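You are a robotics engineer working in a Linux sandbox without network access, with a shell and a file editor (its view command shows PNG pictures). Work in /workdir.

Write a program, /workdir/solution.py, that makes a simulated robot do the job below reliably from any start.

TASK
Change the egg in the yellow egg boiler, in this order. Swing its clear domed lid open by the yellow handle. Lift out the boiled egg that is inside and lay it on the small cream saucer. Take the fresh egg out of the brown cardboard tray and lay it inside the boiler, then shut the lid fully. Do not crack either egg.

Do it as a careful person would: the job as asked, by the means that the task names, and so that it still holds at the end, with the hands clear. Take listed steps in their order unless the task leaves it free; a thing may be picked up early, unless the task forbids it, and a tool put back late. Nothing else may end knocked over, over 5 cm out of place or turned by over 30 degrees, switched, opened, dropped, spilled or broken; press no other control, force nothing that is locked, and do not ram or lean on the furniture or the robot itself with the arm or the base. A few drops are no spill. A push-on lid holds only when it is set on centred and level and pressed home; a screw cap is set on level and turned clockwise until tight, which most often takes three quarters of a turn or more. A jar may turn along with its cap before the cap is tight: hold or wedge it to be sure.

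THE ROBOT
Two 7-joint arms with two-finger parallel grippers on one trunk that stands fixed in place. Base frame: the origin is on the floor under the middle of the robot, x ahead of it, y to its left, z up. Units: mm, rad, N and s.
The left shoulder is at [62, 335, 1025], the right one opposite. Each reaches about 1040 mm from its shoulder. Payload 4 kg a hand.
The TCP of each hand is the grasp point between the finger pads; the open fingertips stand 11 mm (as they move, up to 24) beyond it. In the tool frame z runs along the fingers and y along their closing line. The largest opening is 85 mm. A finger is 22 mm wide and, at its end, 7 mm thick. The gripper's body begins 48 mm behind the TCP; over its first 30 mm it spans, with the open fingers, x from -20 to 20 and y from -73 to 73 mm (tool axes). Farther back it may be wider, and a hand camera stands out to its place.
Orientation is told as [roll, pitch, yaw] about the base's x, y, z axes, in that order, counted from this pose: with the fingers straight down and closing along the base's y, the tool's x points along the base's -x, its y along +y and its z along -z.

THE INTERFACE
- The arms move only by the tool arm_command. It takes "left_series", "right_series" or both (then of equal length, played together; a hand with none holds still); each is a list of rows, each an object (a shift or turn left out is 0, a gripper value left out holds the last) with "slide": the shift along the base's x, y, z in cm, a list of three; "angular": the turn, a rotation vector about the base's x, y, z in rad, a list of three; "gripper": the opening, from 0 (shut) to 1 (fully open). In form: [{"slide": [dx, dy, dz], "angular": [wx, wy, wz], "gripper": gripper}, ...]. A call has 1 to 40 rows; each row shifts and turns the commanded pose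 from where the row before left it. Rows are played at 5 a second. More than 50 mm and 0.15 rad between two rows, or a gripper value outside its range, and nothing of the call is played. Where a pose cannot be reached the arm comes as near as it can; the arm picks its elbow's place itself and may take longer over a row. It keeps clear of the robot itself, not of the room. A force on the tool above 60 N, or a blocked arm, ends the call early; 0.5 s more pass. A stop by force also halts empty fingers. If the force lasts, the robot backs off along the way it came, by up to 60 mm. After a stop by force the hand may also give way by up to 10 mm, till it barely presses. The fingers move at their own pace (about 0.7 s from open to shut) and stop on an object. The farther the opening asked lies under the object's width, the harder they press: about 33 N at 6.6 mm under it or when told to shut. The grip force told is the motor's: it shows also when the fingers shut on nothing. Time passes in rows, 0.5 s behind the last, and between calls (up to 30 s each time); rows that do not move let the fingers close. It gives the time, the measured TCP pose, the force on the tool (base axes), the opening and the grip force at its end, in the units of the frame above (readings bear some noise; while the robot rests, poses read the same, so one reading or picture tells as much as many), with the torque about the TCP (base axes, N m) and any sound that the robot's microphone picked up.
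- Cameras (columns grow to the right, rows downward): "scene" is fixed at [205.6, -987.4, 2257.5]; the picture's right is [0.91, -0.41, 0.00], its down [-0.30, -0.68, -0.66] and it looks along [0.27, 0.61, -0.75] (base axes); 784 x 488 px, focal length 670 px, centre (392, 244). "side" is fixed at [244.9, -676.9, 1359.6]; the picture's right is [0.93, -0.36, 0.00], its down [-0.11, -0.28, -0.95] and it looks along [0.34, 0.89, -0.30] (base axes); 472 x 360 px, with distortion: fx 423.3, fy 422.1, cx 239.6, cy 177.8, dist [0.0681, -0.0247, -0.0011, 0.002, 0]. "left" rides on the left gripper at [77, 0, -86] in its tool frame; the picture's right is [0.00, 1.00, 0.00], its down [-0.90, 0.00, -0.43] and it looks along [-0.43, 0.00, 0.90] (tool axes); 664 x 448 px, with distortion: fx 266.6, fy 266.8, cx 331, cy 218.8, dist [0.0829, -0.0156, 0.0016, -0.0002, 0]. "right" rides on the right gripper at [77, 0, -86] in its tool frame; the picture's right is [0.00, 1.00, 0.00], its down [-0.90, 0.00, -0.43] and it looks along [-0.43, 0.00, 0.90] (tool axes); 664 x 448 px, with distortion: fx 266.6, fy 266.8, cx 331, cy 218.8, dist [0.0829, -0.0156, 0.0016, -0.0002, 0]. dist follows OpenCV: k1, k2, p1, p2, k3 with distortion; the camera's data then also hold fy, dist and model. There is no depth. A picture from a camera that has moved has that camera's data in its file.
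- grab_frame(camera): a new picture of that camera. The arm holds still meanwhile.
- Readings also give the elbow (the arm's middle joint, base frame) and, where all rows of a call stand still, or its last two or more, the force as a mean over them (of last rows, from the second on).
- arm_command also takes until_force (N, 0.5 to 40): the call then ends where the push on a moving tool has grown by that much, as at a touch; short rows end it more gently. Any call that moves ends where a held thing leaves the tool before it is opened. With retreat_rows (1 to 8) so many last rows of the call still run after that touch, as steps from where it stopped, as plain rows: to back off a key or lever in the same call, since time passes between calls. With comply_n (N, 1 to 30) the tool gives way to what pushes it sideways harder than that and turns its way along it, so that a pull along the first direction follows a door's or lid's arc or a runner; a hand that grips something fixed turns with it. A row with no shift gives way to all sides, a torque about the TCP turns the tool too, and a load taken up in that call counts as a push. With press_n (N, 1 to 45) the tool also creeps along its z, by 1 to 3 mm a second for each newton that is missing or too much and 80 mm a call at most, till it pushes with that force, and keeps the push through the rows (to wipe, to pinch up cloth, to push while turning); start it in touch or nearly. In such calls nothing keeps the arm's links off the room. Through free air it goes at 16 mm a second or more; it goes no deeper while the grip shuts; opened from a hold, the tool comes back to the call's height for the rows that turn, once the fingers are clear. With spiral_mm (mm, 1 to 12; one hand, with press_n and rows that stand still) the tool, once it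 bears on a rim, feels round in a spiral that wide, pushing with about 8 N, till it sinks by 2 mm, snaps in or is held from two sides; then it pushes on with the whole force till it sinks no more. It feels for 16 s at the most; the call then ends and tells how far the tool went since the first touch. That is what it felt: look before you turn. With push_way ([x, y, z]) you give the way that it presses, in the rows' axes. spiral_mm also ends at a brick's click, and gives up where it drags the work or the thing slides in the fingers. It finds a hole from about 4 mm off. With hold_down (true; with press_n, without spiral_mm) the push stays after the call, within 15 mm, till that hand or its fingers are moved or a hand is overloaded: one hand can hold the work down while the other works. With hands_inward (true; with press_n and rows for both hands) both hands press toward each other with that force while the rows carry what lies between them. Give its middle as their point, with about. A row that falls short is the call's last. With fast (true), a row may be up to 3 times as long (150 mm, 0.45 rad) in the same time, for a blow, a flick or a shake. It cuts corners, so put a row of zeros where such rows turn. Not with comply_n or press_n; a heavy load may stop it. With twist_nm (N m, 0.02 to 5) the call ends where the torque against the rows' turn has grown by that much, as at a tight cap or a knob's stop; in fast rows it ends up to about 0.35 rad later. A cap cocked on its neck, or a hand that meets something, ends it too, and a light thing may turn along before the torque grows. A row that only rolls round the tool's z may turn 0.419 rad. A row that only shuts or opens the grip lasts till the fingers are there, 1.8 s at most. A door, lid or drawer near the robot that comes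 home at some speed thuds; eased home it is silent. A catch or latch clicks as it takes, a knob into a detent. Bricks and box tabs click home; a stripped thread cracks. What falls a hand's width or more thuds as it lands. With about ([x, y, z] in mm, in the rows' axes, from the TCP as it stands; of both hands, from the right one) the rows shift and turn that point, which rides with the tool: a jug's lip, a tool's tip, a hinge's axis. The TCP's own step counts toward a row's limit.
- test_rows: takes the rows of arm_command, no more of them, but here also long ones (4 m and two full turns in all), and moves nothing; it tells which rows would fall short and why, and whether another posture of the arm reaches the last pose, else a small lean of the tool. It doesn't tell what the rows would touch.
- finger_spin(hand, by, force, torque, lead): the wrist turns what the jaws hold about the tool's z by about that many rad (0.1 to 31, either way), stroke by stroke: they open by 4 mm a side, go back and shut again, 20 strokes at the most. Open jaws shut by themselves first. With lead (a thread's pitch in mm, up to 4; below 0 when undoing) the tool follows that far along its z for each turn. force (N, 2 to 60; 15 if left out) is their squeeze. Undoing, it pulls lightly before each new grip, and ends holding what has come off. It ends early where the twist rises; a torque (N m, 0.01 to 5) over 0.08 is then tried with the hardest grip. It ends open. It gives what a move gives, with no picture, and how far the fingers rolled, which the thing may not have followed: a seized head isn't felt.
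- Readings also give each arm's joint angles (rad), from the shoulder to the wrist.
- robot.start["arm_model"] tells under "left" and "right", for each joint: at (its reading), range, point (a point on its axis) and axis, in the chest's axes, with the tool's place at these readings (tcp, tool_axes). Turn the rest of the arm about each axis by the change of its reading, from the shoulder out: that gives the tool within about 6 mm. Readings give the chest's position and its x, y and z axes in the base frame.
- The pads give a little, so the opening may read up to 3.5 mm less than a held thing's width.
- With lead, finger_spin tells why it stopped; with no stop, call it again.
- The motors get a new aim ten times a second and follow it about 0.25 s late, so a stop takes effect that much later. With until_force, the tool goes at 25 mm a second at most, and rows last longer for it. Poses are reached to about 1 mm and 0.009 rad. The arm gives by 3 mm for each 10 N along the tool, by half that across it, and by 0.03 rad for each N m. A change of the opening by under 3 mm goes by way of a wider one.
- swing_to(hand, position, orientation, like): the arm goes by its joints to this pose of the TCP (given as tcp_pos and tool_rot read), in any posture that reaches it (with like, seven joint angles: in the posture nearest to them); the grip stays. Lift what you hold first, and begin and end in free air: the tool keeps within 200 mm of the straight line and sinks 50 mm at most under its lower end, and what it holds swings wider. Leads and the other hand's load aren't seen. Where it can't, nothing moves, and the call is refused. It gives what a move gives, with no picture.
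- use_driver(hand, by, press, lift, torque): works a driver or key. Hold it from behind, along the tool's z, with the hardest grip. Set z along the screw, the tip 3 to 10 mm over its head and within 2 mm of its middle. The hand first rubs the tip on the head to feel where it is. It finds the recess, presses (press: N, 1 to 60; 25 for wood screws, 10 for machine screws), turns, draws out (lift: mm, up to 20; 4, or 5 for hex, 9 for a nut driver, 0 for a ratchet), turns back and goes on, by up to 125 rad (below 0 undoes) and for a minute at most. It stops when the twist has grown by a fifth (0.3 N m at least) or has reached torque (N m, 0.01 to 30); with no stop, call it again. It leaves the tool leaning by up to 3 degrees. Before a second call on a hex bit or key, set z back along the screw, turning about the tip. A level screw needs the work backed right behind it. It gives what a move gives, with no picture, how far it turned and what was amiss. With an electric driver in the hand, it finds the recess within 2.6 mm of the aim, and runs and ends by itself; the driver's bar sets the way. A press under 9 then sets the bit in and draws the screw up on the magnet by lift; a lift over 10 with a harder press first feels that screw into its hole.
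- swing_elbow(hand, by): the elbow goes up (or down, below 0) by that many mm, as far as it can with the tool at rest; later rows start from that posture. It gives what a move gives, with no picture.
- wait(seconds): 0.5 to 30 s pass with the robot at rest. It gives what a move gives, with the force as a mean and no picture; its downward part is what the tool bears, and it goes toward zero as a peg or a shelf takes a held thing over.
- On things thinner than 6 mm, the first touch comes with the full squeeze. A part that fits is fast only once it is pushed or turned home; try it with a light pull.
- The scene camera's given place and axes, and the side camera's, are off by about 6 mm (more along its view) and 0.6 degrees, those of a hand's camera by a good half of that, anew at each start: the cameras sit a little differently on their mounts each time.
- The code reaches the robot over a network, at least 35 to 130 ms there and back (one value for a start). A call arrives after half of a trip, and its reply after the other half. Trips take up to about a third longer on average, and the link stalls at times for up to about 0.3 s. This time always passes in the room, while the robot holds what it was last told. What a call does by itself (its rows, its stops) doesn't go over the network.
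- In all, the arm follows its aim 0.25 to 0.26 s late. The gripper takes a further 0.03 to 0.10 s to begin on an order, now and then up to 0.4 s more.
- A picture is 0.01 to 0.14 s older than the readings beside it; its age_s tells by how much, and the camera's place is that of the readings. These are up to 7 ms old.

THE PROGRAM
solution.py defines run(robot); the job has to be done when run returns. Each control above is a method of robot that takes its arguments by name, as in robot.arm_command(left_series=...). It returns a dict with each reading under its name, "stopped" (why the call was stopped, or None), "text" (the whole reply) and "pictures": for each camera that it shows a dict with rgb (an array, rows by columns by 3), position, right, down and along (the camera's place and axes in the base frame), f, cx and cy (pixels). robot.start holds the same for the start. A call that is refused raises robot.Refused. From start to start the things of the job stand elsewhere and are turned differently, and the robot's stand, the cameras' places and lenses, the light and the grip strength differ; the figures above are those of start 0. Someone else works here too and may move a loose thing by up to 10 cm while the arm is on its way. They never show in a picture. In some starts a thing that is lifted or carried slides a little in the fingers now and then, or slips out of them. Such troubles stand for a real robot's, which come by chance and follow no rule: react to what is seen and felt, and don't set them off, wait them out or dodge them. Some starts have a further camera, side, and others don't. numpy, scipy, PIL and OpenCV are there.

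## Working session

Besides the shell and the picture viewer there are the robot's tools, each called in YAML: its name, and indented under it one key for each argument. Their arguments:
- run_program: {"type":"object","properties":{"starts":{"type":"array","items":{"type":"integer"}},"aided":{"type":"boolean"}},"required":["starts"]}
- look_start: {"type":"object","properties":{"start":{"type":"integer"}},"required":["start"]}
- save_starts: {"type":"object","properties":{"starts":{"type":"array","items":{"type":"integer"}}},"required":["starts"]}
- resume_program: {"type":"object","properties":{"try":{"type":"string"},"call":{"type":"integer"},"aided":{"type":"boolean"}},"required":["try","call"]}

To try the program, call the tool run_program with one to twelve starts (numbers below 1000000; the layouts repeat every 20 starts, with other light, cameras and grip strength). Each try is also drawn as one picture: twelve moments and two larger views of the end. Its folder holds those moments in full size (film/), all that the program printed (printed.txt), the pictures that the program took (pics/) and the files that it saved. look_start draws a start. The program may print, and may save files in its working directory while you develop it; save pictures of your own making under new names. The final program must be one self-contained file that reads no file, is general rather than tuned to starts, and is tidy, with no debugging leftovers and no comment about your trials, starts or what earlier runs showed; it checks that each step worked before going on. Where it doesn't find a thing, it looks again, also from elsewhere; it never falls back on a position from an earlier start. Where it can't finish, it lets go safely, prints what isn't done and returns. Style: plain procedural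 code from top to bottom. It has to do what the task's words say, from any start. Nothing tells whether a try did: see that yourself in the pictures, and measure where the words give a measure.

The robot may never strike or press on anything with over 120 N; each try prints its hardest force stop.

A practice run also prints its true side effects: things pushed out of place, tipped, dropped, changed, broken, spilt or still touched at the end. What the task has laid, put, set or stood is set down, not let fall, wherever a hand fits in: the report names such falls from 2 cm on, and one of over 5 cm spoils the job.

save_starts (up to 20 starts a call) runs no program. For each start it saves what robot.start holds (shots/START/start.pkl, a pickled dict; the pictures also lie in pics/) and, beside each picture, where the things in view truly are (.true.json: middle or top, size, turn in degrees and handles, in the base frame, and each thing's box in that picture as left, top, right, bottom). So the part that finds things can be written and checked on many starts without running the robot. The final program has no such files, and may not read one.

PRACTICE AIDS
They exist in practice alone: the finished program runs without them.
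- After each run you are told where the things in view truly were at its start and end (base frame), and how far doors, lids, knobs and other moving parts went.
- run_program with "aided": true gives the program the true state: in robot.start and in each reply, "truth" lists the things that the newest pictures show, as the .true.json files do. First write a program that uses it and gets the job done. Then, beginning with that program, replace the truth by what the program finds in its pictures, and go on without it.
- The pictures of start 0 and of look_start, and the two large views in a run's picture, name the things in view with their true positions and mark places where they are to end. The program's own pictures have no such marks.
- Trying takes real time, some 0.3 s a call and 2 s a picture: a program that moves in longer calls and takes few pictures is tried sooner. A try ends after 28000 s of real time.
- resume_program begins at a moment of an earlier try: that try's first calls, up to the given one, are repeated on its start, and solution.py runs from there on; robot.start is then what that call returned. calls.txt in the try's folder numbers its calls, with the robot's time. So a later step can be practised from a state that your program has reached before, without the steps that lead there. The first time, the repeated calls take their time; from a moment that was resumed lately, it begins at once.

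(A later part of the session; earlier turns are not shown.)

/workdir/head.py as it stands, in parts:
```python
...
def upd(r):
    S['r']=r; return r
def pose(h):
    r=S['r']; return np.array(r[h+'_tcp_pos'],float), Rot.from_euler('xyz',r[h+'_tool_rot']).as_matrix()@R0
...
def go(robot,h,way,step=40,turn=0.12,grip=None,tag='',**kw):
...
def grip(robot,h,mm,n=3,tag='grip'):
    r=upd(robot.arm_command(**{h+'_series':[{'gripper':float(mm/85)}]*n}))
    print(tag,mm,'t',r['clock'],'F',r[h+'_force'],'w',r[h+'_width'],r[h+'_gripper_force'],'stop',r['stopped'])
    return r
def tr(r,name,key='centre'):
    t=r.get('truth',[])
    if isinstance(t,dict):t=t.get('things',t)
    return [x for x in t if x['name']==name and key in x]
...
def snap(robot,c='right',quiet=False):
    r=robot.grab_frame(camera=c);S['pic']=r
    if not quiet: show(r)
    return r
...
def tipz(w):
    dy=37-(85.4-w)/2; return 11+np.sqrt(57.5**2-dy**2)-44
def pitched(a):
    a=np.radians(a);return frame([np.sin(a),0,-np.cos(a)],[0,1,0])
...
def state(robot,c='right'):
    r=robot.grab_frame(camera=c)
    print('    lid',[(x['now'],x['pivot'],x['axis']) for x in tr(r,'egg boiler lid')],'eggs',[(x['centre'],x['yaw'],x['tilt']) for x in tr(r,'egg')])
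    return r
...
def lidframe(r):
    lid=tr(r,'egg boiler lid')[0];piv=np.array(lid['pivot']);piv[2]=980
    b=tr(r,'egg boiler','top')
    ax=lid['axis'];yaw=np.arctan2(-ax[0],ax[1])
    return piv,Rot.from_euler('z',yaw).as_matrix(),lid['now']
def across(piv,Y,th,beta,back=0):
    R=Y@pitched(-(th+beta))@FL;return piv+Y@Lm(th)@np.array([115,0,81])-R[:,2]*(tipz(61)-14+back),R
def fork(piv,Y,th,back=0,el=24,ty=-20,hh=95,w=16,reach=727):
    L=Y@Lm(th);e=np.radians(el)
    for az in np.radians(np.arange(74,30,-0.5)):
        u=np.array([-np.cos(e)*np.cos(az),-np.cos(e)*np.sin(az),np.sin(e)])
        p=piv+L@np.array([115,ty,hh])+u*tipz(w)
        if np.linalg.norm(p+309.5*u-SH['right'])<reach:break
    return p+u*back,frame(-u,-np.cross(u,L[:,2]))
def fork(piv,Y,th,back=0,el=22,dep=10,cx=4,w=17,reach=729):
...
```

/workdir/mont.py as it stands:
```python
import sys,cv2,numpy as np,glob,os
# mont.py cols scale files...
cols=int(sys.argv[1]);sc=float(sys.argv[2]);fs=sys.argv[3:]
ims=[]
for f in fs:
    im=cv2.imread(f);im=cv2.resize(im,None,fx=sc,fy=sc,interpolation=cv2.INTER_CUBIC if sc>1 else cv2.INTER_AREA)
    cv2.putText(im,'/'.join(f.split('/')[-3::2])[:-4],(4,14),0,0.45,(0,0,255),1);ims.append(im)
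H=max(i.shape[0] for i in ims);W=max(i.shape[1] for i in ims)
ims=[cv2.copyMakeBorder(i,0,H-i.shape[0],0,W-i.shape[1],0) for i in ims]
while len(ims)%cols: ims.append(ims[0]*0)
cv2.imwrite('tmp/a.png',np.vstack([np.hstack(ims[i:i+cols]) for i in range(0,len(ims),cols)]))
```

View /workdir/tmp/a.png

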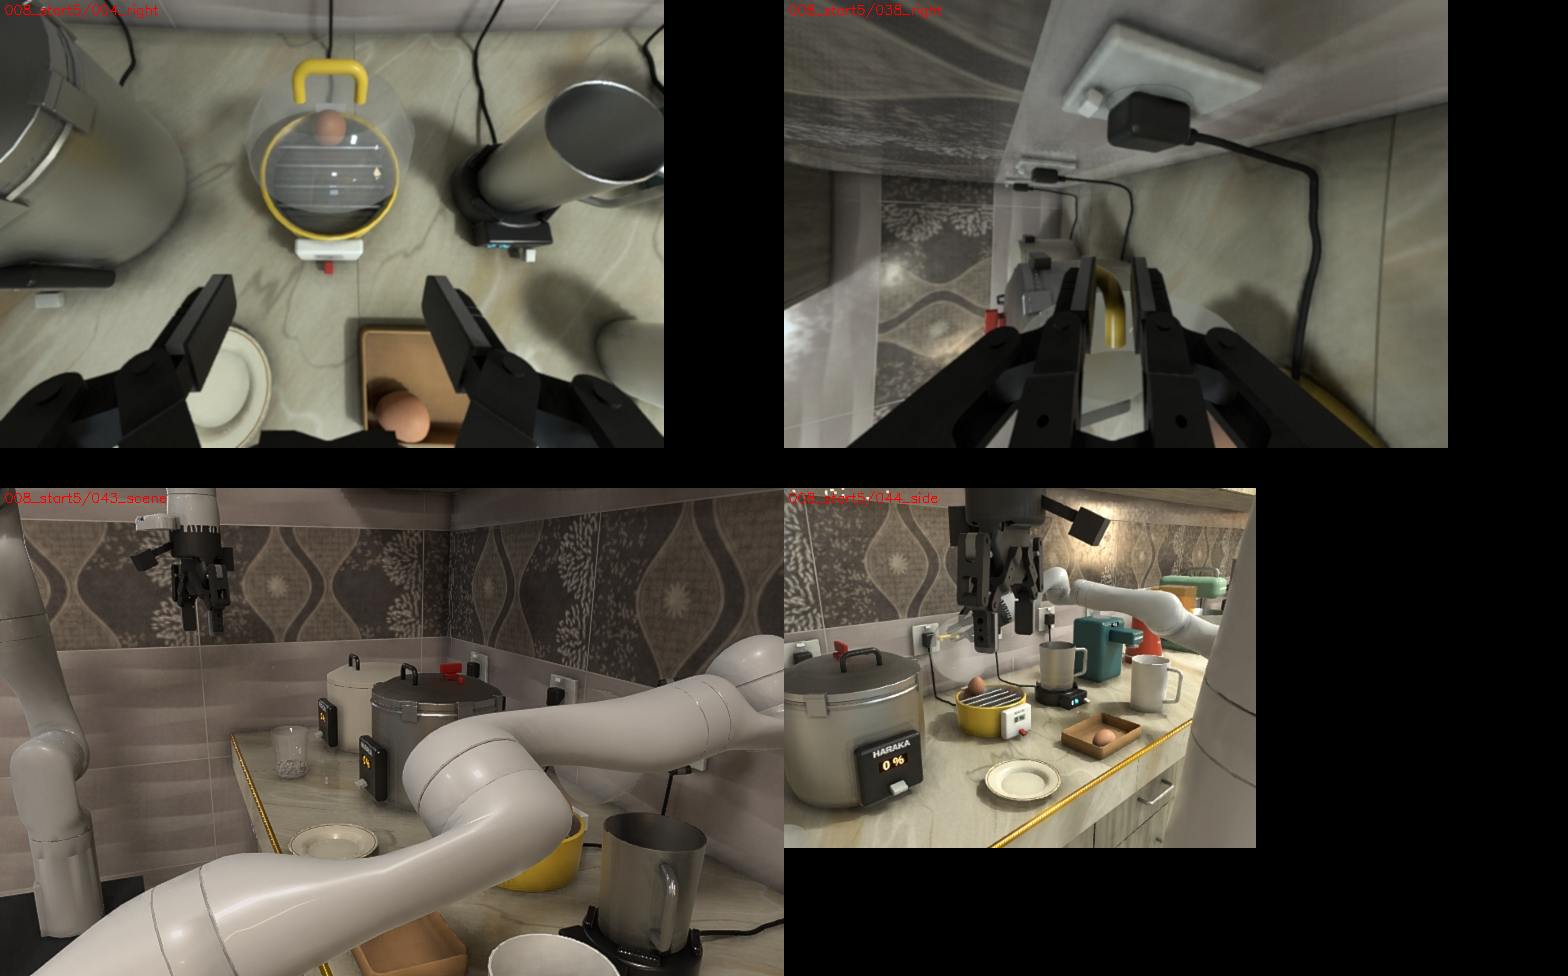

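```bash
cd /workdir; cat >> head.py <<'EOF'
def Rz(a): return Rot.from_euler('z',a).as_matrix()
def egggrip(c,R,w,dep=9,back=0):
    return np.array(c,float)-R[:,2]*(tipz(w)-dep+back),R
EOF
cat head.py > solution.py; cat >> solution.py <<'EOF'
def run(robot):
    r=upd(robot.start);h='right'
    grip(robot,h,34);p,R=pose(h)
    go(robot,h,[(p-60*R[:,2],R)],step=15)
    go(robot,h,[(p-60*R[:,2]+[-60,0,50],R),([520,-200,1200],pitched(35)@FL),([340,-300,1180],pitched(20)@FL)])
    h='left';E=np.array([765,-8,984.]);R=pitched(28)
    go(robot,h,[([450,100,1180],R),egggrip(E,R,43,back=110)],grip=64/85);r=state(robot,h)
    E=np.array([e['centre'] for e in tr(r,'egg') if e['centre'][2]>950][0])
    go(robot,h,[egggrip(E,R,43,back=40)],step=20);state(robot,h)
    go(robot,h,[egggrip(E,R,43)],step=10);state(robot,h)
    grip(robot,h,44);grip(robot,h,39);state(robot,h)
    p,R=pose(h)
    go(robot,h,[(p+[-8,0,30],R)],step=8);state(robot,h);snap(robot,'side',True)
    Sa=np.array([461,124,905.]);R2=Rz(0.1)@pitched(33)
    go(robot,h,[(p+[-40,0,45],R),([540,50,1030],R),egggrip(Sa+[15,0,28+50],R2,43)],step=30);state(robot,h)
    go(robot,h,[egggrip(Sa+[15,0,28+12],R2,43)],step=12);state(robot,h)
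    go(robot,h,[egggrip(Sa+[15,0,28-8],R2,43)],step=2,until_force=2.0);state(robot,h)
    grip(robot,h,48);state(robot,h);robot.wait(seconds=1);state(robot,h);snap(robot,'side',True)
    grip(robot,h,65);p,R=pose(h);state(robot,h)
    go(robot,h,[(p+[0,0,80],R)],step=15);state(robot,h)
    go(robot,h,[([300,300,1235],Rz(0.4)@pitched(0))])
    h='right';E=np.array([439,-92,924.]);R=pitched(10)@FL
    go(robot,h,[egggrip(E,R,57,back=110)],grip=66/85);state(robot,h)
    go(robot,h,[egggrip(E,R,57,back=40)],step=20);state(robot,h);snap(robot,'side',True)
EOF
```

```text
(no output)
```

resume_program:
  try: "008_start5"
  call: 32
  aided: true

```text
start 5: the program ran to its end; ended at 83 s after 36 calls; force stops 0; side effects: none; picture: runs/009_start5/film.png
truly, at the start (base frame, mm): egg boiler lid middle [733.0, -10.0, 1058.0], turned to 22.7 degrees (shut 0.0, open 100.0); egg middle [765.0, -8.0, 984.0], turned 85.0 degrees; saucer top [461.0, 124.0, 905.0], turned -30.0 degrees; egg middle [439.0, -92.0, 924.0], turned -20.0 degrees; egg boiler top [710.0, -10.0, 945.0], turned -90.0 degrees; saucer middle [461.0, 124.0, 911.0], turned -30.0 degrees; egg tray middle [470.0, -130.0, 915.0], turned 90.0 degrees; pressure cooker switch middle [563.0, 310.0, 935.0], turned to -0.0 degrees (shut 0.0, open 40.0); milk jug middle [479.0, -380.0, 968.0], turned -180.0 degrees; pressure cooker lid middle [709.0, 310.0, 1105.0], turned to -0.0 degrees (shut 0.0, open 98.0); egg boiler switch middle [599.0, -10.0, 915.0], turned to -0.0 degrees (shut 0.0, open 40.0); pressure cooker lock middle [740.0, 310.0, 1136.0], turned to 0.0 degrees (shut 0.0, open 90.0)
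truly, at the end (base frame, mm): egg boiler lid middle [837.0, -10.0, 1080.0], turned to 82.9 degrees (shut 0.0, open 100.0); egg middle [477.0, 128.0, 932.0], turned 91.0 degrees; saucer top [461.0, 124.0, 905.0], turned -30.0 degrees; egg middle [439.0, -92.0, 924.0], turned -20.0 degrees; egg boiler top [710.0, -9.0, 945.0], turned -90.0 degrees; egg tray middle [470.0, -130.0, 915.0], turned 90.0 degrees; egg boiler switch middle [599.0, -9.0, 915.0], turned to -0.0 degrees (shut 0.0, open 40.0); saucer middle [461.0, 124.0, 911.0], turned -30.0 degrees; milk frother switch middle [619.0, -272.0, 915.0], turned to -0.0 degrees (shut 0.0, open 40.0); egg boiler middle [709.0, -9.0, 938.0], turned -90.0 degrees; milk jug middle [479.0, -380.0, 968.0], turned -180.0 degrees; milk frother middle [701.0, -250.0, 924.0], turned -90.0 degrees; frother jug middle [700.0, -268.0, 1000.0], turned -120.0 degrees; utensil top drawer middle [600.0, -302.0, 694.0], slid to 0.0 (shut 0.0, open 380.0); rice cup middle [470.0, 510.0, 948.0], turned 90.0 degrees; pressure cooker switch middle [563.0, 310.0, 935.0], turned to -0.0 degrees (shut 0.0, open 40.0)
truly, parts that move: egg boiler lid turns from 0 (shut) to 100 (open) degrees: 22.7 at the start, 22.5 to 87.2 on the way, 82.9 at the end; pressure cooker switch turns from 0 (shut) to 40 (open) degrees: -0 at the start, -0 to -0 on the way, -0 at the end; pressure cooker lid turns from 0 (shut) to 98 (open) degrees: -0 at the start, -0 to -0 on the way, -0 at the end; egg boiler switch turns from 0 (shut) to 40 (open) degrees: -0 at the start, -0 to -0 on the way, -0 at the end; pressure cooker lock turns from 0 (shut) to 90 (open) degrees: 0 at the start, 0 to 0 on the way, 0 at the end; milk frother switch turns from 0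 (shut) to 40 (open) degrees: -0 at the start, -0 to -0 on the way, -0 at the end; egg boiler socket switch turns from 0 (shut) to 40 (open) degrees: 40 at the start, 40 to 40 on the way, 40 at the end; pressure cooker socket switch turns from 0 (shut) to 40 (open) degrees: 40 at the start, 40 to 40 on the way, 40 at the end
t 63.4 pos [468.3 123.7 993.8] err [-0.5  0.4 -0.3] rot err 0.008 F [0.5, -0.9, 0.3] w 42.8 7.6 stop None q 0.67 0.18 -0.08 2.02 0.74 0.67 1.77
    lid [(82.9, [804.0, -10.0, 980.0], [0.0, 1.0, 0.0])] eggs [([475.0, 125.0, 984.0], 90.0, 26), ([439.0, -92.0, 924.0], -20.0, 96)]
 t 65.7 pos [469.9 122.8 957.3] err [ 1.1 -0.5  1.2] rot err 0.009 F [0.1, -0.2, -0.4] w 42.8 7.6 stop None q 0.71 0.25 -0.04 2.09 0.88 0.59 1.59
    lid [(82.9, [804.0, -10.0, 980.0], [0.0, 1.0, 0.0])] eggs [([477.0, 124.0, 947.0], 90.0, 26), ([439.0, -92.0, 924.0], -20.0, 96)]
 t 68.2 pos [468.7 123.6 942.5] err [-0.1  0.3  6.4] rot err 0.006 F [-0.8, 0.5, 1.0] w 42.8 7.8 stop stopped in row 10 (left hand): the force on the tool changed by as much as was asked; the commanded pose now lies on the row's line, as far along as the tool got q 0.71 0.27 -0.04 2.11 0.91 0.55 1.55
    lid [(82.9, [804.0, -10.0, 980.0], [0.0, 1.0, 0.0])] eggs [([476.0, 125.0, 933.0], 90.0, 25), ([439.0, -92.0, 924.0], -20.0, 96)]
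grip 48 t 69.8 F [-0.6, -0.9, 0.7] w 48.5 0.3 stop None
    lid [(82.9, [804.0, -10.0, 980.0], [0.0, 1.0, 0.0])] eggs [([476.0, 128.0, 932.0], 91.0, 26), ([439.0, -92.0, 924.0], -20.0, 96)]
    lid [(82.9, [804.0, -10.0, 980.0], [0.0, 1.0, 0.0])] eggs [([476.0, 128.0, 932.0], 91.0, 26), ([439.0, -92.0, 924.0], -20.0, 96)]
grip 65 t 72.9 F [0.0, -0.8, -0.5] w 65.3 0.1 stop None
    lid [(82.9, [804.0, -10.0, 980.0], [0.0, 1.0, 0.0])] eggs [([477.0, 128.0, 932.0], 91.0, 25), ([439.0, -92.0, 924.0], -20.0, 96)]
 t 75.5 pos [ 467.7  122.4 1021.3] err [-1.  -1.3 -1.2] rot err 0.000 F [-1.0, -0.8, 0.1] w 65.3 0.0 stop None q 0.64 0.14 -0.12 1.96 0.67 0.76 1.85
    lid [(82.9, [804.0, -10.0, 980.0], [0.0, 1.0, 0.0])] eggs [([477.0, 128.0, 932.0], 91.0, 25), ([439.0, -92.0, 924.0], -20.0, 96)]
 t 78.0 pos [ 300.2  300.9 1237.1] err [0.2 0.9 2.1] rot err 0.008 F [-0.2, 0.5, -0.3] w 65.3 0.2 stop None q 0.35 -0.14 0.19 1.37 0.03 1.90 2.58
 t 80.7 pos [ 418.4  -93.  1044.2] err [ 0.4 -1.   1.2] rot err 0.003 F [0.5, -0.2, -0.2] w 66.1 0.0 stop None q 0.20 0.25 -0.59 1.64 0.28 1.18 -0.86
    lid [(82.9, [804.0, -10.0, 980.0], [0.0, 1.0, 0.0])] eggs [([477.0, 128.0, 932.0], 91.0, 25), ([439.0, -92.0, 924.0], -20.0, 96)]
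 t 82.8 pos [428.8 -91.8 972.9] err [-1.4  0.2 -1.1] rot err 0.007 F [0.6, 0.1, 0.6] w 66.1 0.0 stop None q 0.23 0.34 -0.55 1.76 0.35 0.98 -0.92
    lid [(82.9, [804.0, -10.0, 980.0], [0.0, 1.0, 0.0])] eggs [([477.0, 128.0, 932.0], 91.0, 25), ([439.0, -92.0, 924.0], -20.0, 96)]
```

```bash
cd /workdir; cut -c1-220 runs/009_start5/printed.txt | head -24; ls runs/009_start5/pics/*.png | tr '\n' ' '
```

```text
grip 34 t 41.9 F [-0.2, 0.0, -0.2] w 33.8 0.0 stop None
 t 43.5 pos [ 860.8  -95.3 1127.3] err [-0.2  1.3  1.3] rot err 0.002 F [-0.1, 0.0, 1.0] w 33.8 0.0 stop None q -0.15 1.09 -0.59 0.48 -0.58 1.09 -0.07
 t 47.7 pos [ 339.1 -301.3 1179.9] err [-0.9 -1.3 -0.1] rot err 0.003 F [-1.7, 0.8, 0.0] w 33.8 0.0 stop None q -0.08 -0.33 -0.13 1.74 -0.03 1.38 -0.05
 t 52.0 pos [ 706.8   -7.3 1095.6] err [-0.3  0.7  2.7] rot err 0.007 F [0.1, -0.5, 0.9] w 64.6 0.0 stop None q 0.53 0.78 -0.20 0.66 0.43 1.32 2.48
    lid [(82.9, [804.0, -10.0, 980.0], [0.0, 1.0, 0.0])] eggs [([765.0, -8.0, 984.0], 84.0, 21), ([439.0, -92.0, 924.0], -20.0, 96)]
 t 54.2 pos [ 739.4   -8.4 1030.4] err [-0.6 -0.4 -0.6] rot err 0.006 F [-0.3, -0.8, 0.2] w 64.6 0.0 stop None q 0.50 0.86 -0.19 0.70 0.45 1.19 2.46
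    lid [(82.9, [804.0, -10.0, 980.0], [0.0, 1.0, 0.0])] eggs [([765.0, -8.0, 984.0], 84.0, 21), ([439.0, -92.0, 924.0], -20.0, 96)]
 t 55.7 pos [758.9  -8.3 995. ] err [ 0.1 -0.3 -0.7] rot err 0.004 F [0.4, -0.1, 0.0] w 64.6 0.1 stop None q 0.49 0.93 -0.18 0.69 0.45 1.14 2.46
    lid [(82.9, [804.0, -10.0, 980.0], [0.0, 1.0, 0.0])] eggs [([765.0, -8.0, 984.0], 84.0, 21), ([439.0, -92.0, 924.0], -20.0, 96)]
grip 44 t 57.3 F [0.0, 0.5, 0.4] w 44.2 0.1 stop None
grip 39 t 58.7 F [0.2, -0.7, 1.1] w 42.8 8.3 stop None
    lid [(82.9, [804.0, -10.0, 980.0], [0.0, 1.0, 0.0])] eggs [([765.0, -8.0, 984.0], 85.0, 21), ([439.0, -92.0, 924.0], -20.0, 96)]
 t 60.1 pos [ 749.7   -9.1 1026. ] err [-0.9 -0.9  0.9] rot err 0.000 F [0.3, 0.3, -0.1] w 42.8 8.0 stop None q 0.50 0.90 -0.20 0.64 0.44 1.21 2.48
    lid [(82.9, [804.0, -10.0, 980.0], [0.0, 1.0, 0.0])] eggs [([756.0, -9.0, 1015.0], 85.0, 21), ([439.0, -92.0, 924.0], -20.0, 96)]
 t 63.4 pos [468.3 123.7 993.8] err [-0.5  0.4 -0.3] rot err 0.008 F [0.5, -0.9, 0.3] w 42.8 7.6 stop None q 0.67 0.18 -0.08 2.02 0.74 0.67 1.77
    lid [(82.9, [804.0, -10.0, 980.0], [0.0, 1.0, 0.0])] eggs [([475.0, 125.0, 984.0], 90.0, 26), ([439.0, -92.0, 924.0], -20.0, 96)]
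 t 65.7 pos [469.9 122.8 957.3] err [ 1.1 -0.5  1.2] rot err 0.009 F [0.1, -0.2, -0.4] w 42.8 7.6 stop None q 0.71 0.25 -0.04 2.09 0.88 0.59 1.59
    lid [(82.9, [804.0, -10.0, 980.0], [0.0, 1.0, 0.0])] eggs [([477.0, 124.0, 947.0], 90.0, 26), ([439.0, -92.0, 924.0], -20.0, 96)]
 t 68.2 pos [468.7 123.6 942.5] err [-0.1  0.3  6.4] rot err 0.006 F [-0.8, 0.5, 1.0] w 42.8 7.8 stop stopped in row 10 (left hand): the force on the tool changed by as much as was asked; the commanded pose now lies on t
    lid [(82.9, [804.0, -10.0, 980.0], [0.0, 1.0, 0.0])] eggs [([476.0, 125.0, 933.0], 90.0, 25), ([439.0, -92.0, 924.0], -20.0, 96)]
grip 48 t 69.8 F [-0.6, -0.9, 0.7] w 48.5 0.3 stop None
    lid [(82.9, [804.0, -10.0, 980.0], [0.0, 1.0, 0.0])] eggs [([476.0, 128.0, 932.0], 91.0, 26), ([439.0, -92.0, 924.0], -20.0, 96)]
    lid [(82.9, [804.0, -10.0, 980.0], [0.0, 1.0, 0.0])] eggs [([476.0, 128.0, 932.0], 91.0, 26), ([439.0, -92.0, 924.0], -20.0, 96)]
grip 65 t 72.9 F [0.0, -0.8, -0.5] w 65.3 0.1 stop None
runs/009_start5/pics/045_left.png runs/009_start5/pics/048_left.png runs/009_start5/pics/050_left.png runs/009_start5/pics/053_left.png runs/009_start5/pics/056_left.png runs/009_start5/pics/057_side.png runs/009_start5/pics/059_left.png runs/009_start5/pics/062_left.png runs/009_start5/pics/064_left.png runs/009_start5/pics/066_left.png runs/009_start5/pics/069_left.png runs/009_start5/pics/070_side.png runs/009_start5/pics/072_left.png runs/009_start5/pics/074_left.png runs/009_start5/pics/078_right.png runs/009_start5/pics/080_right.png runs/009_start5/pics/081_side.png 
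```

View /workdir/runs/009_start5/film.png

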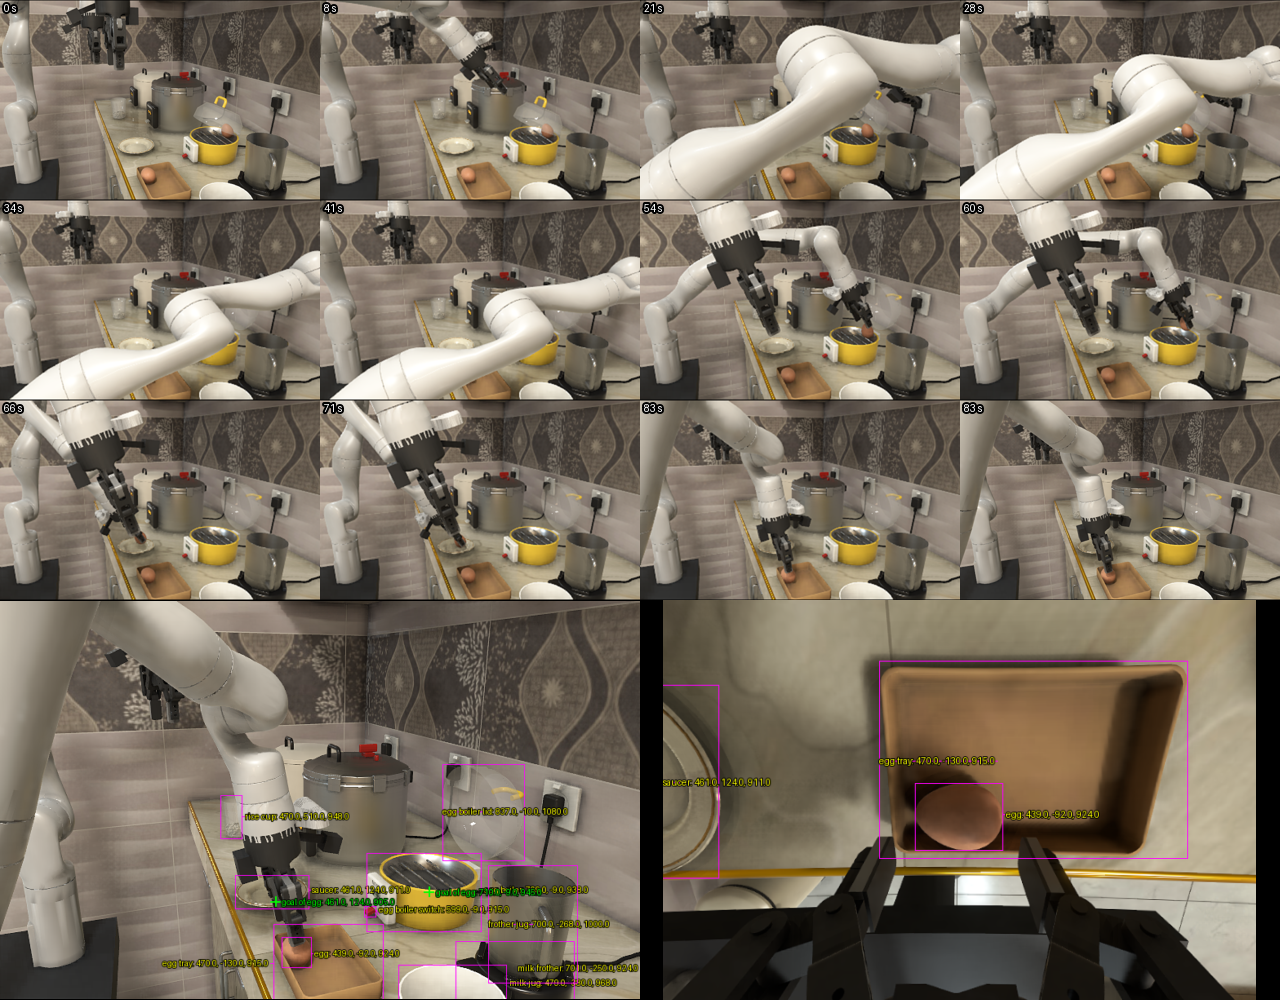

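```bash
cd /workdir; d=runs/009_start5/pics; python3 mont.py 3 0.8 $d/045_left.png $d/048_left.png $d/053_left.png $d/059_left.png $d/064_left.png $d/074_left.png $d/078_right.png $d/070_side.png $d/081_side.png
```

```text
(no output)
```

View /workdir/tmp/a.png

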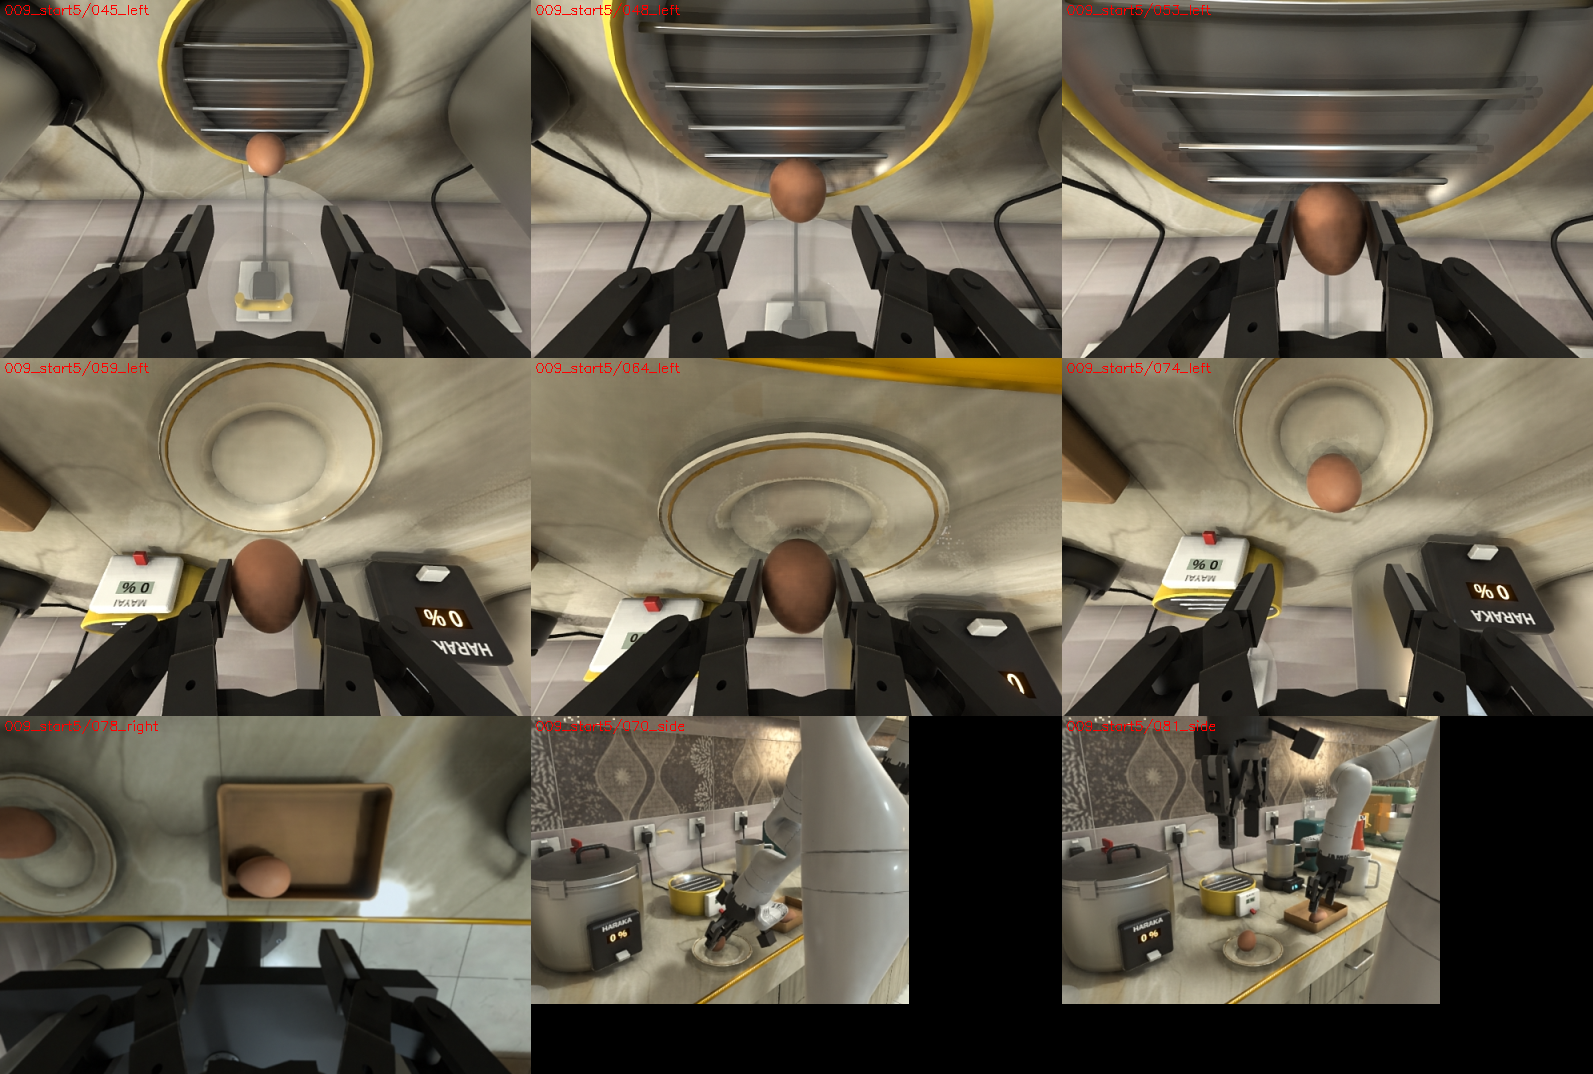

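```bash
cd /workdir; tail -4 runs/009_start5/calls.txt; cat head.py > solution.py; cat >> solution.py <<'EOF'
def run(robot):
    r=upd(robot.wait(seconds=0.5));h='right'
    E=np.array([439,-92,924.]);R=pitched(10)@FL;o=np.array([0,-3.5,0])
    go(robot,h,[egggrip(E+o,R,66,dep=0,back=14)],step=10)
    go(robot,h,[egggrip(E+o,R,66,dep=9)],step=4,until_force=3);state(robot,h);snap(robot,'scene',True)
    grip(robot,h,58);grip(robot,h,52);state(robot,h)
    p,R=pose(h)
    go(robot,h,[(p+[4,-4,35],R)],step=8);state(robot,h)
    B=np.array([710,-10,982.]);R2=pitched(35)@FL
    go(robot,h,[([500,-80,1040],pitched(20)@FL),egggrip(B+[0,0,45],R2,55)],step=30);state(robot,h)
    go(robot,h,[egggrip(B+[0,0,12],R2,55)],step=10)
    go(robot,h,[egggrip(B+[0,0,-8],R2,55)],step=2,until_force=2.0);state(robot,h)
    grip(robot,h,66);state(robot,h);p,R=pose(h)
    go(robot,h,[(p-R[:,2]*70,R)],step=15)
    go(robot,h,[(np.array([804,-10,980])+[-240,0,180],pitched(40)@FL)]);r=state(robot,h)
    piv,Y,th=lidframe(r)
    p,R=fork(piv,Y,th,60)
    go(robot,h,[([660,-120,1210],pitched(50)@FL),(p+[-50,0,50],R),(p,R)],grip=28/85);state(robot)
    go(robot,h,[fork(piv,Y,th)],step=12);state(robot)
    grip(robot,h,17)
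    for a in (70,55,45,38):
        r=go(robot,h,[fork(piv,Y,t) for t in np.linspace(th,a,6)[1:]],step=8);th=a;state(robot)
    grip(robot,h,28);state(robot);p,R=pose(h)
    go(robot,h,[(p-R[:,2]*60,R)],step=15)
    go(robot,h,[(p-R[:,2]*60+[-30,0,50],R),(piv+[-200,0,200],pitched(40)@FL)],grip=1);r=state(robot)
    piv,Y,th=lidframe(r)
    go(robot,h,[across(piv,Y,th,-78,70)]);state(robot)
    go(robot,h,[across(piv,Y,th,-78)],step=15);state(robot)
    grip(robot,h,52)
    for a in (25,10,4):
        go(robot,h,[across(piv,Y,t,-78) for t in np.linspace(th,a,8)[1:]],step=8);th=a;state(robot)
    snap(robot,'scene',True)
    go(robot,h,[across(piv,Y,t,-78) for t in np.linspace(th,-4,12)[1:]],step=8,until_force=5);state(robot);snap(robot,'scene',True);snap(robot,'side',True)
    grip(robot,h,75);p,R=pose(h);state(robot)
    go(robot,h,[(p-R[:,2]*60+[0,0,10],R)],step=15)
    go(robot,h,[(piv+[-240,0,180],pitched(40)@FL)]);state(robot)
EOF
```

```text
65 80.7 s grab_frame
66 82.8 s arm_command
67 82.9 s grab_frame
68 83.0 s grab_frame
```

resume_program:
  try: "009_start5"
  call: 66
  aided: true

```text
start 5: the program ran to its end; ended at 144 s after 59 calls; force stops 0; side effects: none; picture: runs/010_start5/film.png
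truly, at the start (base frame, mm): egg boiler lid middle [733.0, -10.0, 1058.0], turned to 22.7 degrees (shut 0.0, open 100.0); egg middle [765.0, -8.0, 984.0], turned 85.0 degrees; saucer top [461.0, 124.0, 905.0], turned -30.0 degrees; egg middle [439.0, -92.0, 924.0], turned -20.0 degrees; egg boiler top [710.0, -10.0, 945.0], turned -90.0 degrees; saucer middle [461.0, 124.0, 911.0], turned -30.0 degrees; egg tray middle [470.0, -130.0, 915.0], turned 90.0 degrees; pressure cooker switch middle [563.0, 310.0, 935.0], turned to -0.0 degrees (shut 0.0, open 40.0); milk jug middle [479.0, -380.0, 968.0], turned -180.0 degrees; pressure cooker lid middle [709.0, 310.0, 1105.0], turned to -0.0 degrees (shut 0.0, open 98.0); egg boiler switch middle [599.0, -10.0, 915.0], turned to -0.0 degrees (shut 0.0, open 40.0); pressure cooker lock middle [740.0, 310.0, 1136.0], turned to 0.0 degrees (shut 0.0, open 90.0)
truly, at the end (base frame, mm): egg boiler lid middle [710.0, -8.0, 1025.0], turned to -0.0 degrees (shut 0.0, open 100.0); egg middle [477.0, 128.0, 932.0], turned 91.0 degrees; saucer top [461.0, 124.0, 905.0], turned -30.0 degrees; egg middle [712.0, -6.0, 981.0], turned -11.0 degrees; egg boiler top [711.0, -8.0, 945.0], turned -88.0 degrees; egg boiler switch middle [600.0, -11.0, 915.0], turned to -0.0 degrees (shut 0.0, open 40.0); egg boiler middle [710.0, -8.0, 938.0], turned -88.0 degrees; egg tray middle [470.0, -130.0, 915.0], turned 90.0 degrees; saucer middle [461.0, 124.0, 911.0], turned -30.0 degrees; frother jug middle [700.0, -268.0, 1000.0], turned -120.0 degrees; pressure cooker lid middle [709.0, 310.0, 1105.0], turned to -0.0 degrees (shut 0.0, open 98.0); pressure cooker lock middle [740.0, 310.0, 1136.0], turned to 0.0 degrees (shut 0.0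, open 90.0); milk frother switch middle [619.0, -272.0, 915.0], turned to -0.0 degrees (shut 0.0, open 40.0); milk frother middle [701.0, -250.0, 924.0], turned -90.0 degrees; pressure cooker switch middle [563.0, 310.0, 935.0], turned to -0.0 degrees (shut 0.0, open 40.0); pressure cooker middle [709.0, 310.0, 995.0], turned -90.0 degrees
truly, parts that move: egg boiler lid turns from 0 (shut) to 100 (open) degrees: 22.7 at the start, 0 to 87.2 on the way, -0 at the end; pressure cooker switch turns from 0 (shut) to 40 (open) degrees: -0 at the start, -0 to -0 on the way, -0 at the end; pressure cooker lid turns from 0 (shut) to 98 (open) degrees: -0 at the start, -0 to -0 on the way, -0 at the end; egg boiler switch turns from 0 (shut) to 40 (open) degrees: -0 at the start, -0 to -0 on the way, -0 at the end; pressure cooker lock turns from 0 (shut) to 90 (open) degrees: 0 at the start, 0 to 0 on the way, 0 at the end; egg boiler socket switch turns from 0 (shut) to 40 (open) degrees: 40 at the start, 40 to 40 on the way, 40 at the end; pressure cooker socket switch turns from 0 (shut) to 40 (open) degrees: 40 at the start, 40 to 40 on the way, 40 at the end; milk frother switch turns from 0 (shut) to 40 (open) degrees: -0 at the start, -0 to -0 on the way, -0 at the end
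r [ 0.9 -0.8  0.5] rot err 0.006 F [0.6, 0.0, 1.1] w 85.4 0.1 stop None q 0.56 0.68 -0.09 0.68 0.43 1.23 -0.62
    lid [(40.0, [805.0, -6.0, 980.0], [-0.02, 1.0, 0.0])] eggs [([477.0, 128.0, 932.0], 91.0, 25), ([712.0, -6.0, 981.0], -11.0, 99)]
 t 125.6 pos [ 763.9   -5.7 1118.6] err [-2.1  1.1 -1.2] rot err 0.007 F [-0.1, 0.8, 0.2] w 85.4 0.0 stop None q 0.53 0.78 -0.08 0.67 0.43 1.14 -0.62
    lid [(39.2, [805.0, -6.0, 980.0], [-0.02, 1.0, 0.0])] eggs [([477.0, 128.0, 932.0], 91.0, 25), ([712.0, -6.0, 981.0], -11.0, 99)]
grip 52 t 127.2 F [-0.9, -3.0, 0.1] w 59.4 17.1 stop None
 t 129.1 pos [ 731.2   -7.  1104.9] err [ 0.1  0.5 -0. ] rot err 0.009 F [2.1, -1.6, 0.4] w 59.4 16.0 stop None q 0.74 0.57 0.17 1.29 0.73 0.59 -1.09
    lid [(24.6, [805.0, -5.0, 980.0], [-0.03, 1.0, 0.0])] eggs [([477.0, 128.0, 932.0], 91.0, 25), ([712.0, -6.0, 982.0], -11.0, 99)]
 t 131.4 pos [ 701.4   -7.3 1083.3] err [0.1 0.8 1.7] rot err 0.007 F [0.3, 0.2, -0.5] w 59.4 16.5 stop None q 1.29 0.69 0.93 1.66 1.37 0.18 -2.05
    lid [(10.5, [804.0, -5.0, 981.0], [-0.02, 1.0, -0.01])] eggs [([477.0, 128.0, 932.0], 91.0, 25), ([711.0, -5.0, 982.0], -11.0, 99)]
 t 133.6 pos [ 690.3   -8.5 1069.3] err [-1.  -0.2 -0.9] rot err 0.007 F [-1.9, -0.8, 0.6] w 59.4 16.5 stop None q 1.52 1.15 1.56 1.79 1.03 -0.32 -2.15
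    lid [(3.0, [805.0, -5.0, 980.0], [-0.03, 1.0, 0.0])] eggs [([477.0, 128.0, 932.0], 91.0, 25), ([712.0, -6.0, 981.0], -11.0, 99)]
 t 136.0 pos [ 685.5   -8.5 1063.2] err [5.7 0.  9.7] rot err 0.054 F [-1.4, 0.0, 0.8] w 59.4 16.6 stop stopped in row 8 (right hand): the force on the tool changed by as much as was asked; the commanded pose now lies on the row's line, as far along as the tool got q 1.55 1.31 1.66 1.84 0.84 -0.38 -2.11
    lid [(-0.0, [805.0, -5.0, 980.0], [-0.03, 1.0, 0.0])] eggs [([477.0, 128.0, 932.0], 91.0, 25), ([712.0, -6.0, 981.0], -11.0, 99)]
grip 75 t 137.6 F [0.7, 0.0, -0.8] w 75.2 0.1 stop None
    lid [(-0.0, [805.0, -5.0, 980.0], [-0.03, 1.0, 0.0])] eggs [([477.0, 128.0, 932.0], 91.0, 25), ([712.0, -6.0, 981.0], -11.0, 99)]
 t 140.0 pos [ 627.2   -9.9 1082.7] err [-0.1 -0.7 -0.5] rot err 0.001 F [-0.4, -0.4, 0.4] w 75.2 0.0 stop None q 1.70 1.25 1.69 1.96 0.91 -0.33 -2.09
 t 143.5 pos [ 565.3   -5.4 1161.6] err [0.3 0.6 1.6] rot err 0.003 F [-0.5, 1.1, 1.2] w 75.2 0.0 stop None q 1.48 1.07 2.16 1.36 1.91 -1.50 -2.99
    lid [(-0.0, [805.0, -5.0, 980.0], [-0.03, 1.0, 0.0])] eggs [([477.0, 128.0, 932.0], 91.0, 25), ([712.0, -6.0, 981.0], -11.0, 99)]
```

```bash
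cd /workdir; sed -e 's/, .*\[477.0, 128.0, 932.0\], 91.0, 25)//' runs/010_start5/printed.txt | cut -c1-170 | head -42
```

```text
 t 84.9 pos [433.1 -95.  954.9] err [-0.4  0.5 -0.2] rot err 0.007 F [0.1, -0.2, 0.1] w 66.0 0.1 stop None q 0.23 0.36 -0.53 1.80 0.38 0.92 -0.94
 t 86.5 pos [436.4 -95.4 942.4] err [-1.1  0.1  9.9] rot err 0.003 F [-0.3, 0.1, 0.5] w 66.0 0.1 stop stopped in row 5 (right hand): the force on the tool changed by as m
    lid [(82.9, ([441.0, -92.0, 924.0], -24.0, 97)]
grip 58 t 88.0 F [-0.4, 1.3, 1.1] w 58.0 0.7 stop None
grip 52 t 89.4 F [0.1, 0.0, 0.2] w 55.3 6.1 stop None
    lid [(82.9, ([441.0, -95.0, 924.0], -39.0, 100)]
 t 91.0 pos [440.4 -99.8 977.1] err [ 0.  -0.5 -0.5] rot err 0.003 F [-0.5, -0.3, 0.0] w 55.3 6.5 stop None q 0.21 0.34 -0.54 1.75 0.35 0.99 -0.89
    lid [(82.9, ([445.0, -99.0, 959.0], -39.0, 99)]
 t 93.9 pos [ 704.8  -11.  1034.9] err [ 1.2 -1.  -1.3] rot err 0.005 F [-0.1, -0.4, -0.1] w 55.3 5.5 stop None q 0.43 0.69 -0.35 1.11 0.72 0.96 -0.95
    lid [(82.9, ([717.0, -10.0, 1020.0], -16.0, 98)]
 t 95.3 pos [ 702.1   -8.4 1003.8] err [-1.5  1.6  0.6] rot err 0.008 F [-0.1, 0.0, -0.9] w 55.3 6.0 stop None q 0.43 0.71 -0.33 1.19 0.75 0.88 -1.00
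 t 97.0 pos [702.5  -8.8 998.8] err [-1.1  1.2 15.6] rot err 0.008 F [0.0, 0.2, -0.1] w 55.3 6.2 stop stopped in row 5 (right hand): the force on the tool changed by as m
    lid [(82.9, ([714.0, -8.0, 984.0], -15.0, 98)]
grip 66 t 98.4 F [-0.2, 0.4, 0.3] w 66.0 0.1 stop None
    lid [(82.9, ([711.0, -8.0, 982.0], -13.0, 98)]
 t 100.1 pos [ 663.9   -7.1 1056.5] err [1.4 1.5 0.4] rot err 0.006 F [-0.9, -0.1, -0.5] w 66.0 0.2 stop None q 0.46 0.60 -0.34 1.21 0.71 0.97 -1.00
 t 101.4 pos [ 561.4  -10.9 1159.9] err [-2.6 -0.9 -0.1] rot err 0.004 F [0.3, 0.1, -0.6] w 66.0 0.1 stop None q 0.57 0.33 -0.35 1.35 0.72 1.09 -1.09
    lid [(82.9, ([711.0, -8.0, 982.0], -13.0, 98)]
 t 105.3 pos [ 854.5  -98.4 1134.1] err [ 1.9 -0.9  0.3] rot err 0.004 F [-0.2, 0.1, 0.2] w 27.9 0.0 stop None q -0.18 1.15 -0.89 0.41 -0.26 1.14 -0.08
    lid [(82.9, ([711.0, -8.0, 982.0], -13.0, 98)]
 t 107.1 pos [ 874.   -46.1 1111.6] err [-0.5  0.3  0.3] rot err 0.003 F [-0.5, 0.6, -0.3] w 27.9 0.1 stop None q -0.05 1.24 -0.85 0.24 -0.25 1.15 -0.11
    lid [(83.0, ([711.0, -8.0, 982.0], -13.0, 98)]
grip 17 t 108.8 F [0.4, 0.1, 0.8] w 17.2 0.8 stop None
 t 110.3 pos [ 845.7  -46.2 1122.9] err [-0.2  0.  -1.9] rot err 0.005 F [0.3, 0.8, 0.8] w 17.2 0.0 stop None q -0.05 1.23 -0.88 0.21 -0.25 1.26 0.08
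    lid [(73.3, ([711.0, -7.0, 982.0], -13.0, 98)]
 t 112.0 pos [ 809.2  -46.3 1131.9] err [ 0.5 -0.5  0.1] rot err 0.003 F [0.5, 0.4, -2.9] w 17.6 1.3 stop None q -0.19 1.11 -0.95 0.59 -0.26 1.08 0.35
    lid [(57.9, ([711.0, -7.0, 982.0], -12.0, 99)]
 t 113.6 pos [ 783.6  -44.8 1131.3] err [0.4 0.7 0.3] rot err 0.004 F [0.6, -0.6, -1.9] w 17.2 1.0 stop None q -0.28 1.06 -1.01 0.79 -0.27 0.97 0.53
    lid [(47.4, ([712.0, -6.0, 981.0], -11.0, 99)]
 t 115.3 pos [ 765.1  -46.  1128.2] err [-0.6 -0.7  0.5] rot err 0.004 F [0.3, -0.2, -0.9] w 17.2 0.4 stop None q -0.33 1.04 -1.07 0.90 -0.22 0.90 0.62
    lid [(40.0, ([712.0, -6.0, 981.0], -11.0, 99)]
grip 28 t 116.7 F [0.5, -0.2, -0.1] w 28.4 0.0 stop None
    lid [(40.0, ([712.0, -6.0, 981.0], -11.0, 99)]
 t 118.2 pos [ 749.2  -99.9 1151.5] err [ 0.2 -0.7  0.7] rot err 0.002 F [-0.7, 0.1, 0.1] w 28.4 0.1 stop None q -0.44 1.00 -1.10 0.93 -0.25 0.98 0.64
 t 121.9 pos [ 604.3   -9.3 1178.7] err [ 0.3  0.7 -1.3] rot err 0.002 F [0.2, -0.4, -0.1] w 85.4 0.0 stop None q 0.71 0.39 -0.06 1.18 0.55 1.09 -0.89
    lid [(40.0, ([712.0, -6.0, 981.0], -11.0, 99)]
 t 123.2 pos [ 723.8   -8.4 1175.5] err [ 0.9 -0.8  0.5] rot err 0.006 F [0.6, 0.0, 1.1] w 85.4 0.1 stop None q 0.56 0.68 -0.09 0.68 0.43 1.23 -0.62
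    lid [(40.0, ([712.0, -6.0, 981.0], -11.0, 99)]
 t 125.6 pos [ 763.9   -5.7 1118.6] err [-2.1  1.1 -1.2] rot err 0.007 F [-0.1, 0.8, 0.2] w 85.4 0.0 stop None q 0.53 0.78 -0.08 0.67 0.43 1.14 -0.62
    lid [(39.2, ([712.0, -6.0, 981.0], -11.0, 99)]
grip 52 t 127.2 F [-0.9, -3.0, 0.1] w 59.4 17.1 stop None
 t 129.1 pos [ 731.2   -7.  1104.9] err [ 0.1  0.5 -0. ] rot err 0.009 F [2.1, -1.6, 0.4] w 59.4 16.0 stop None q 0.74 0.57 0.17 1.29 0.73 0.59 -1.09
```

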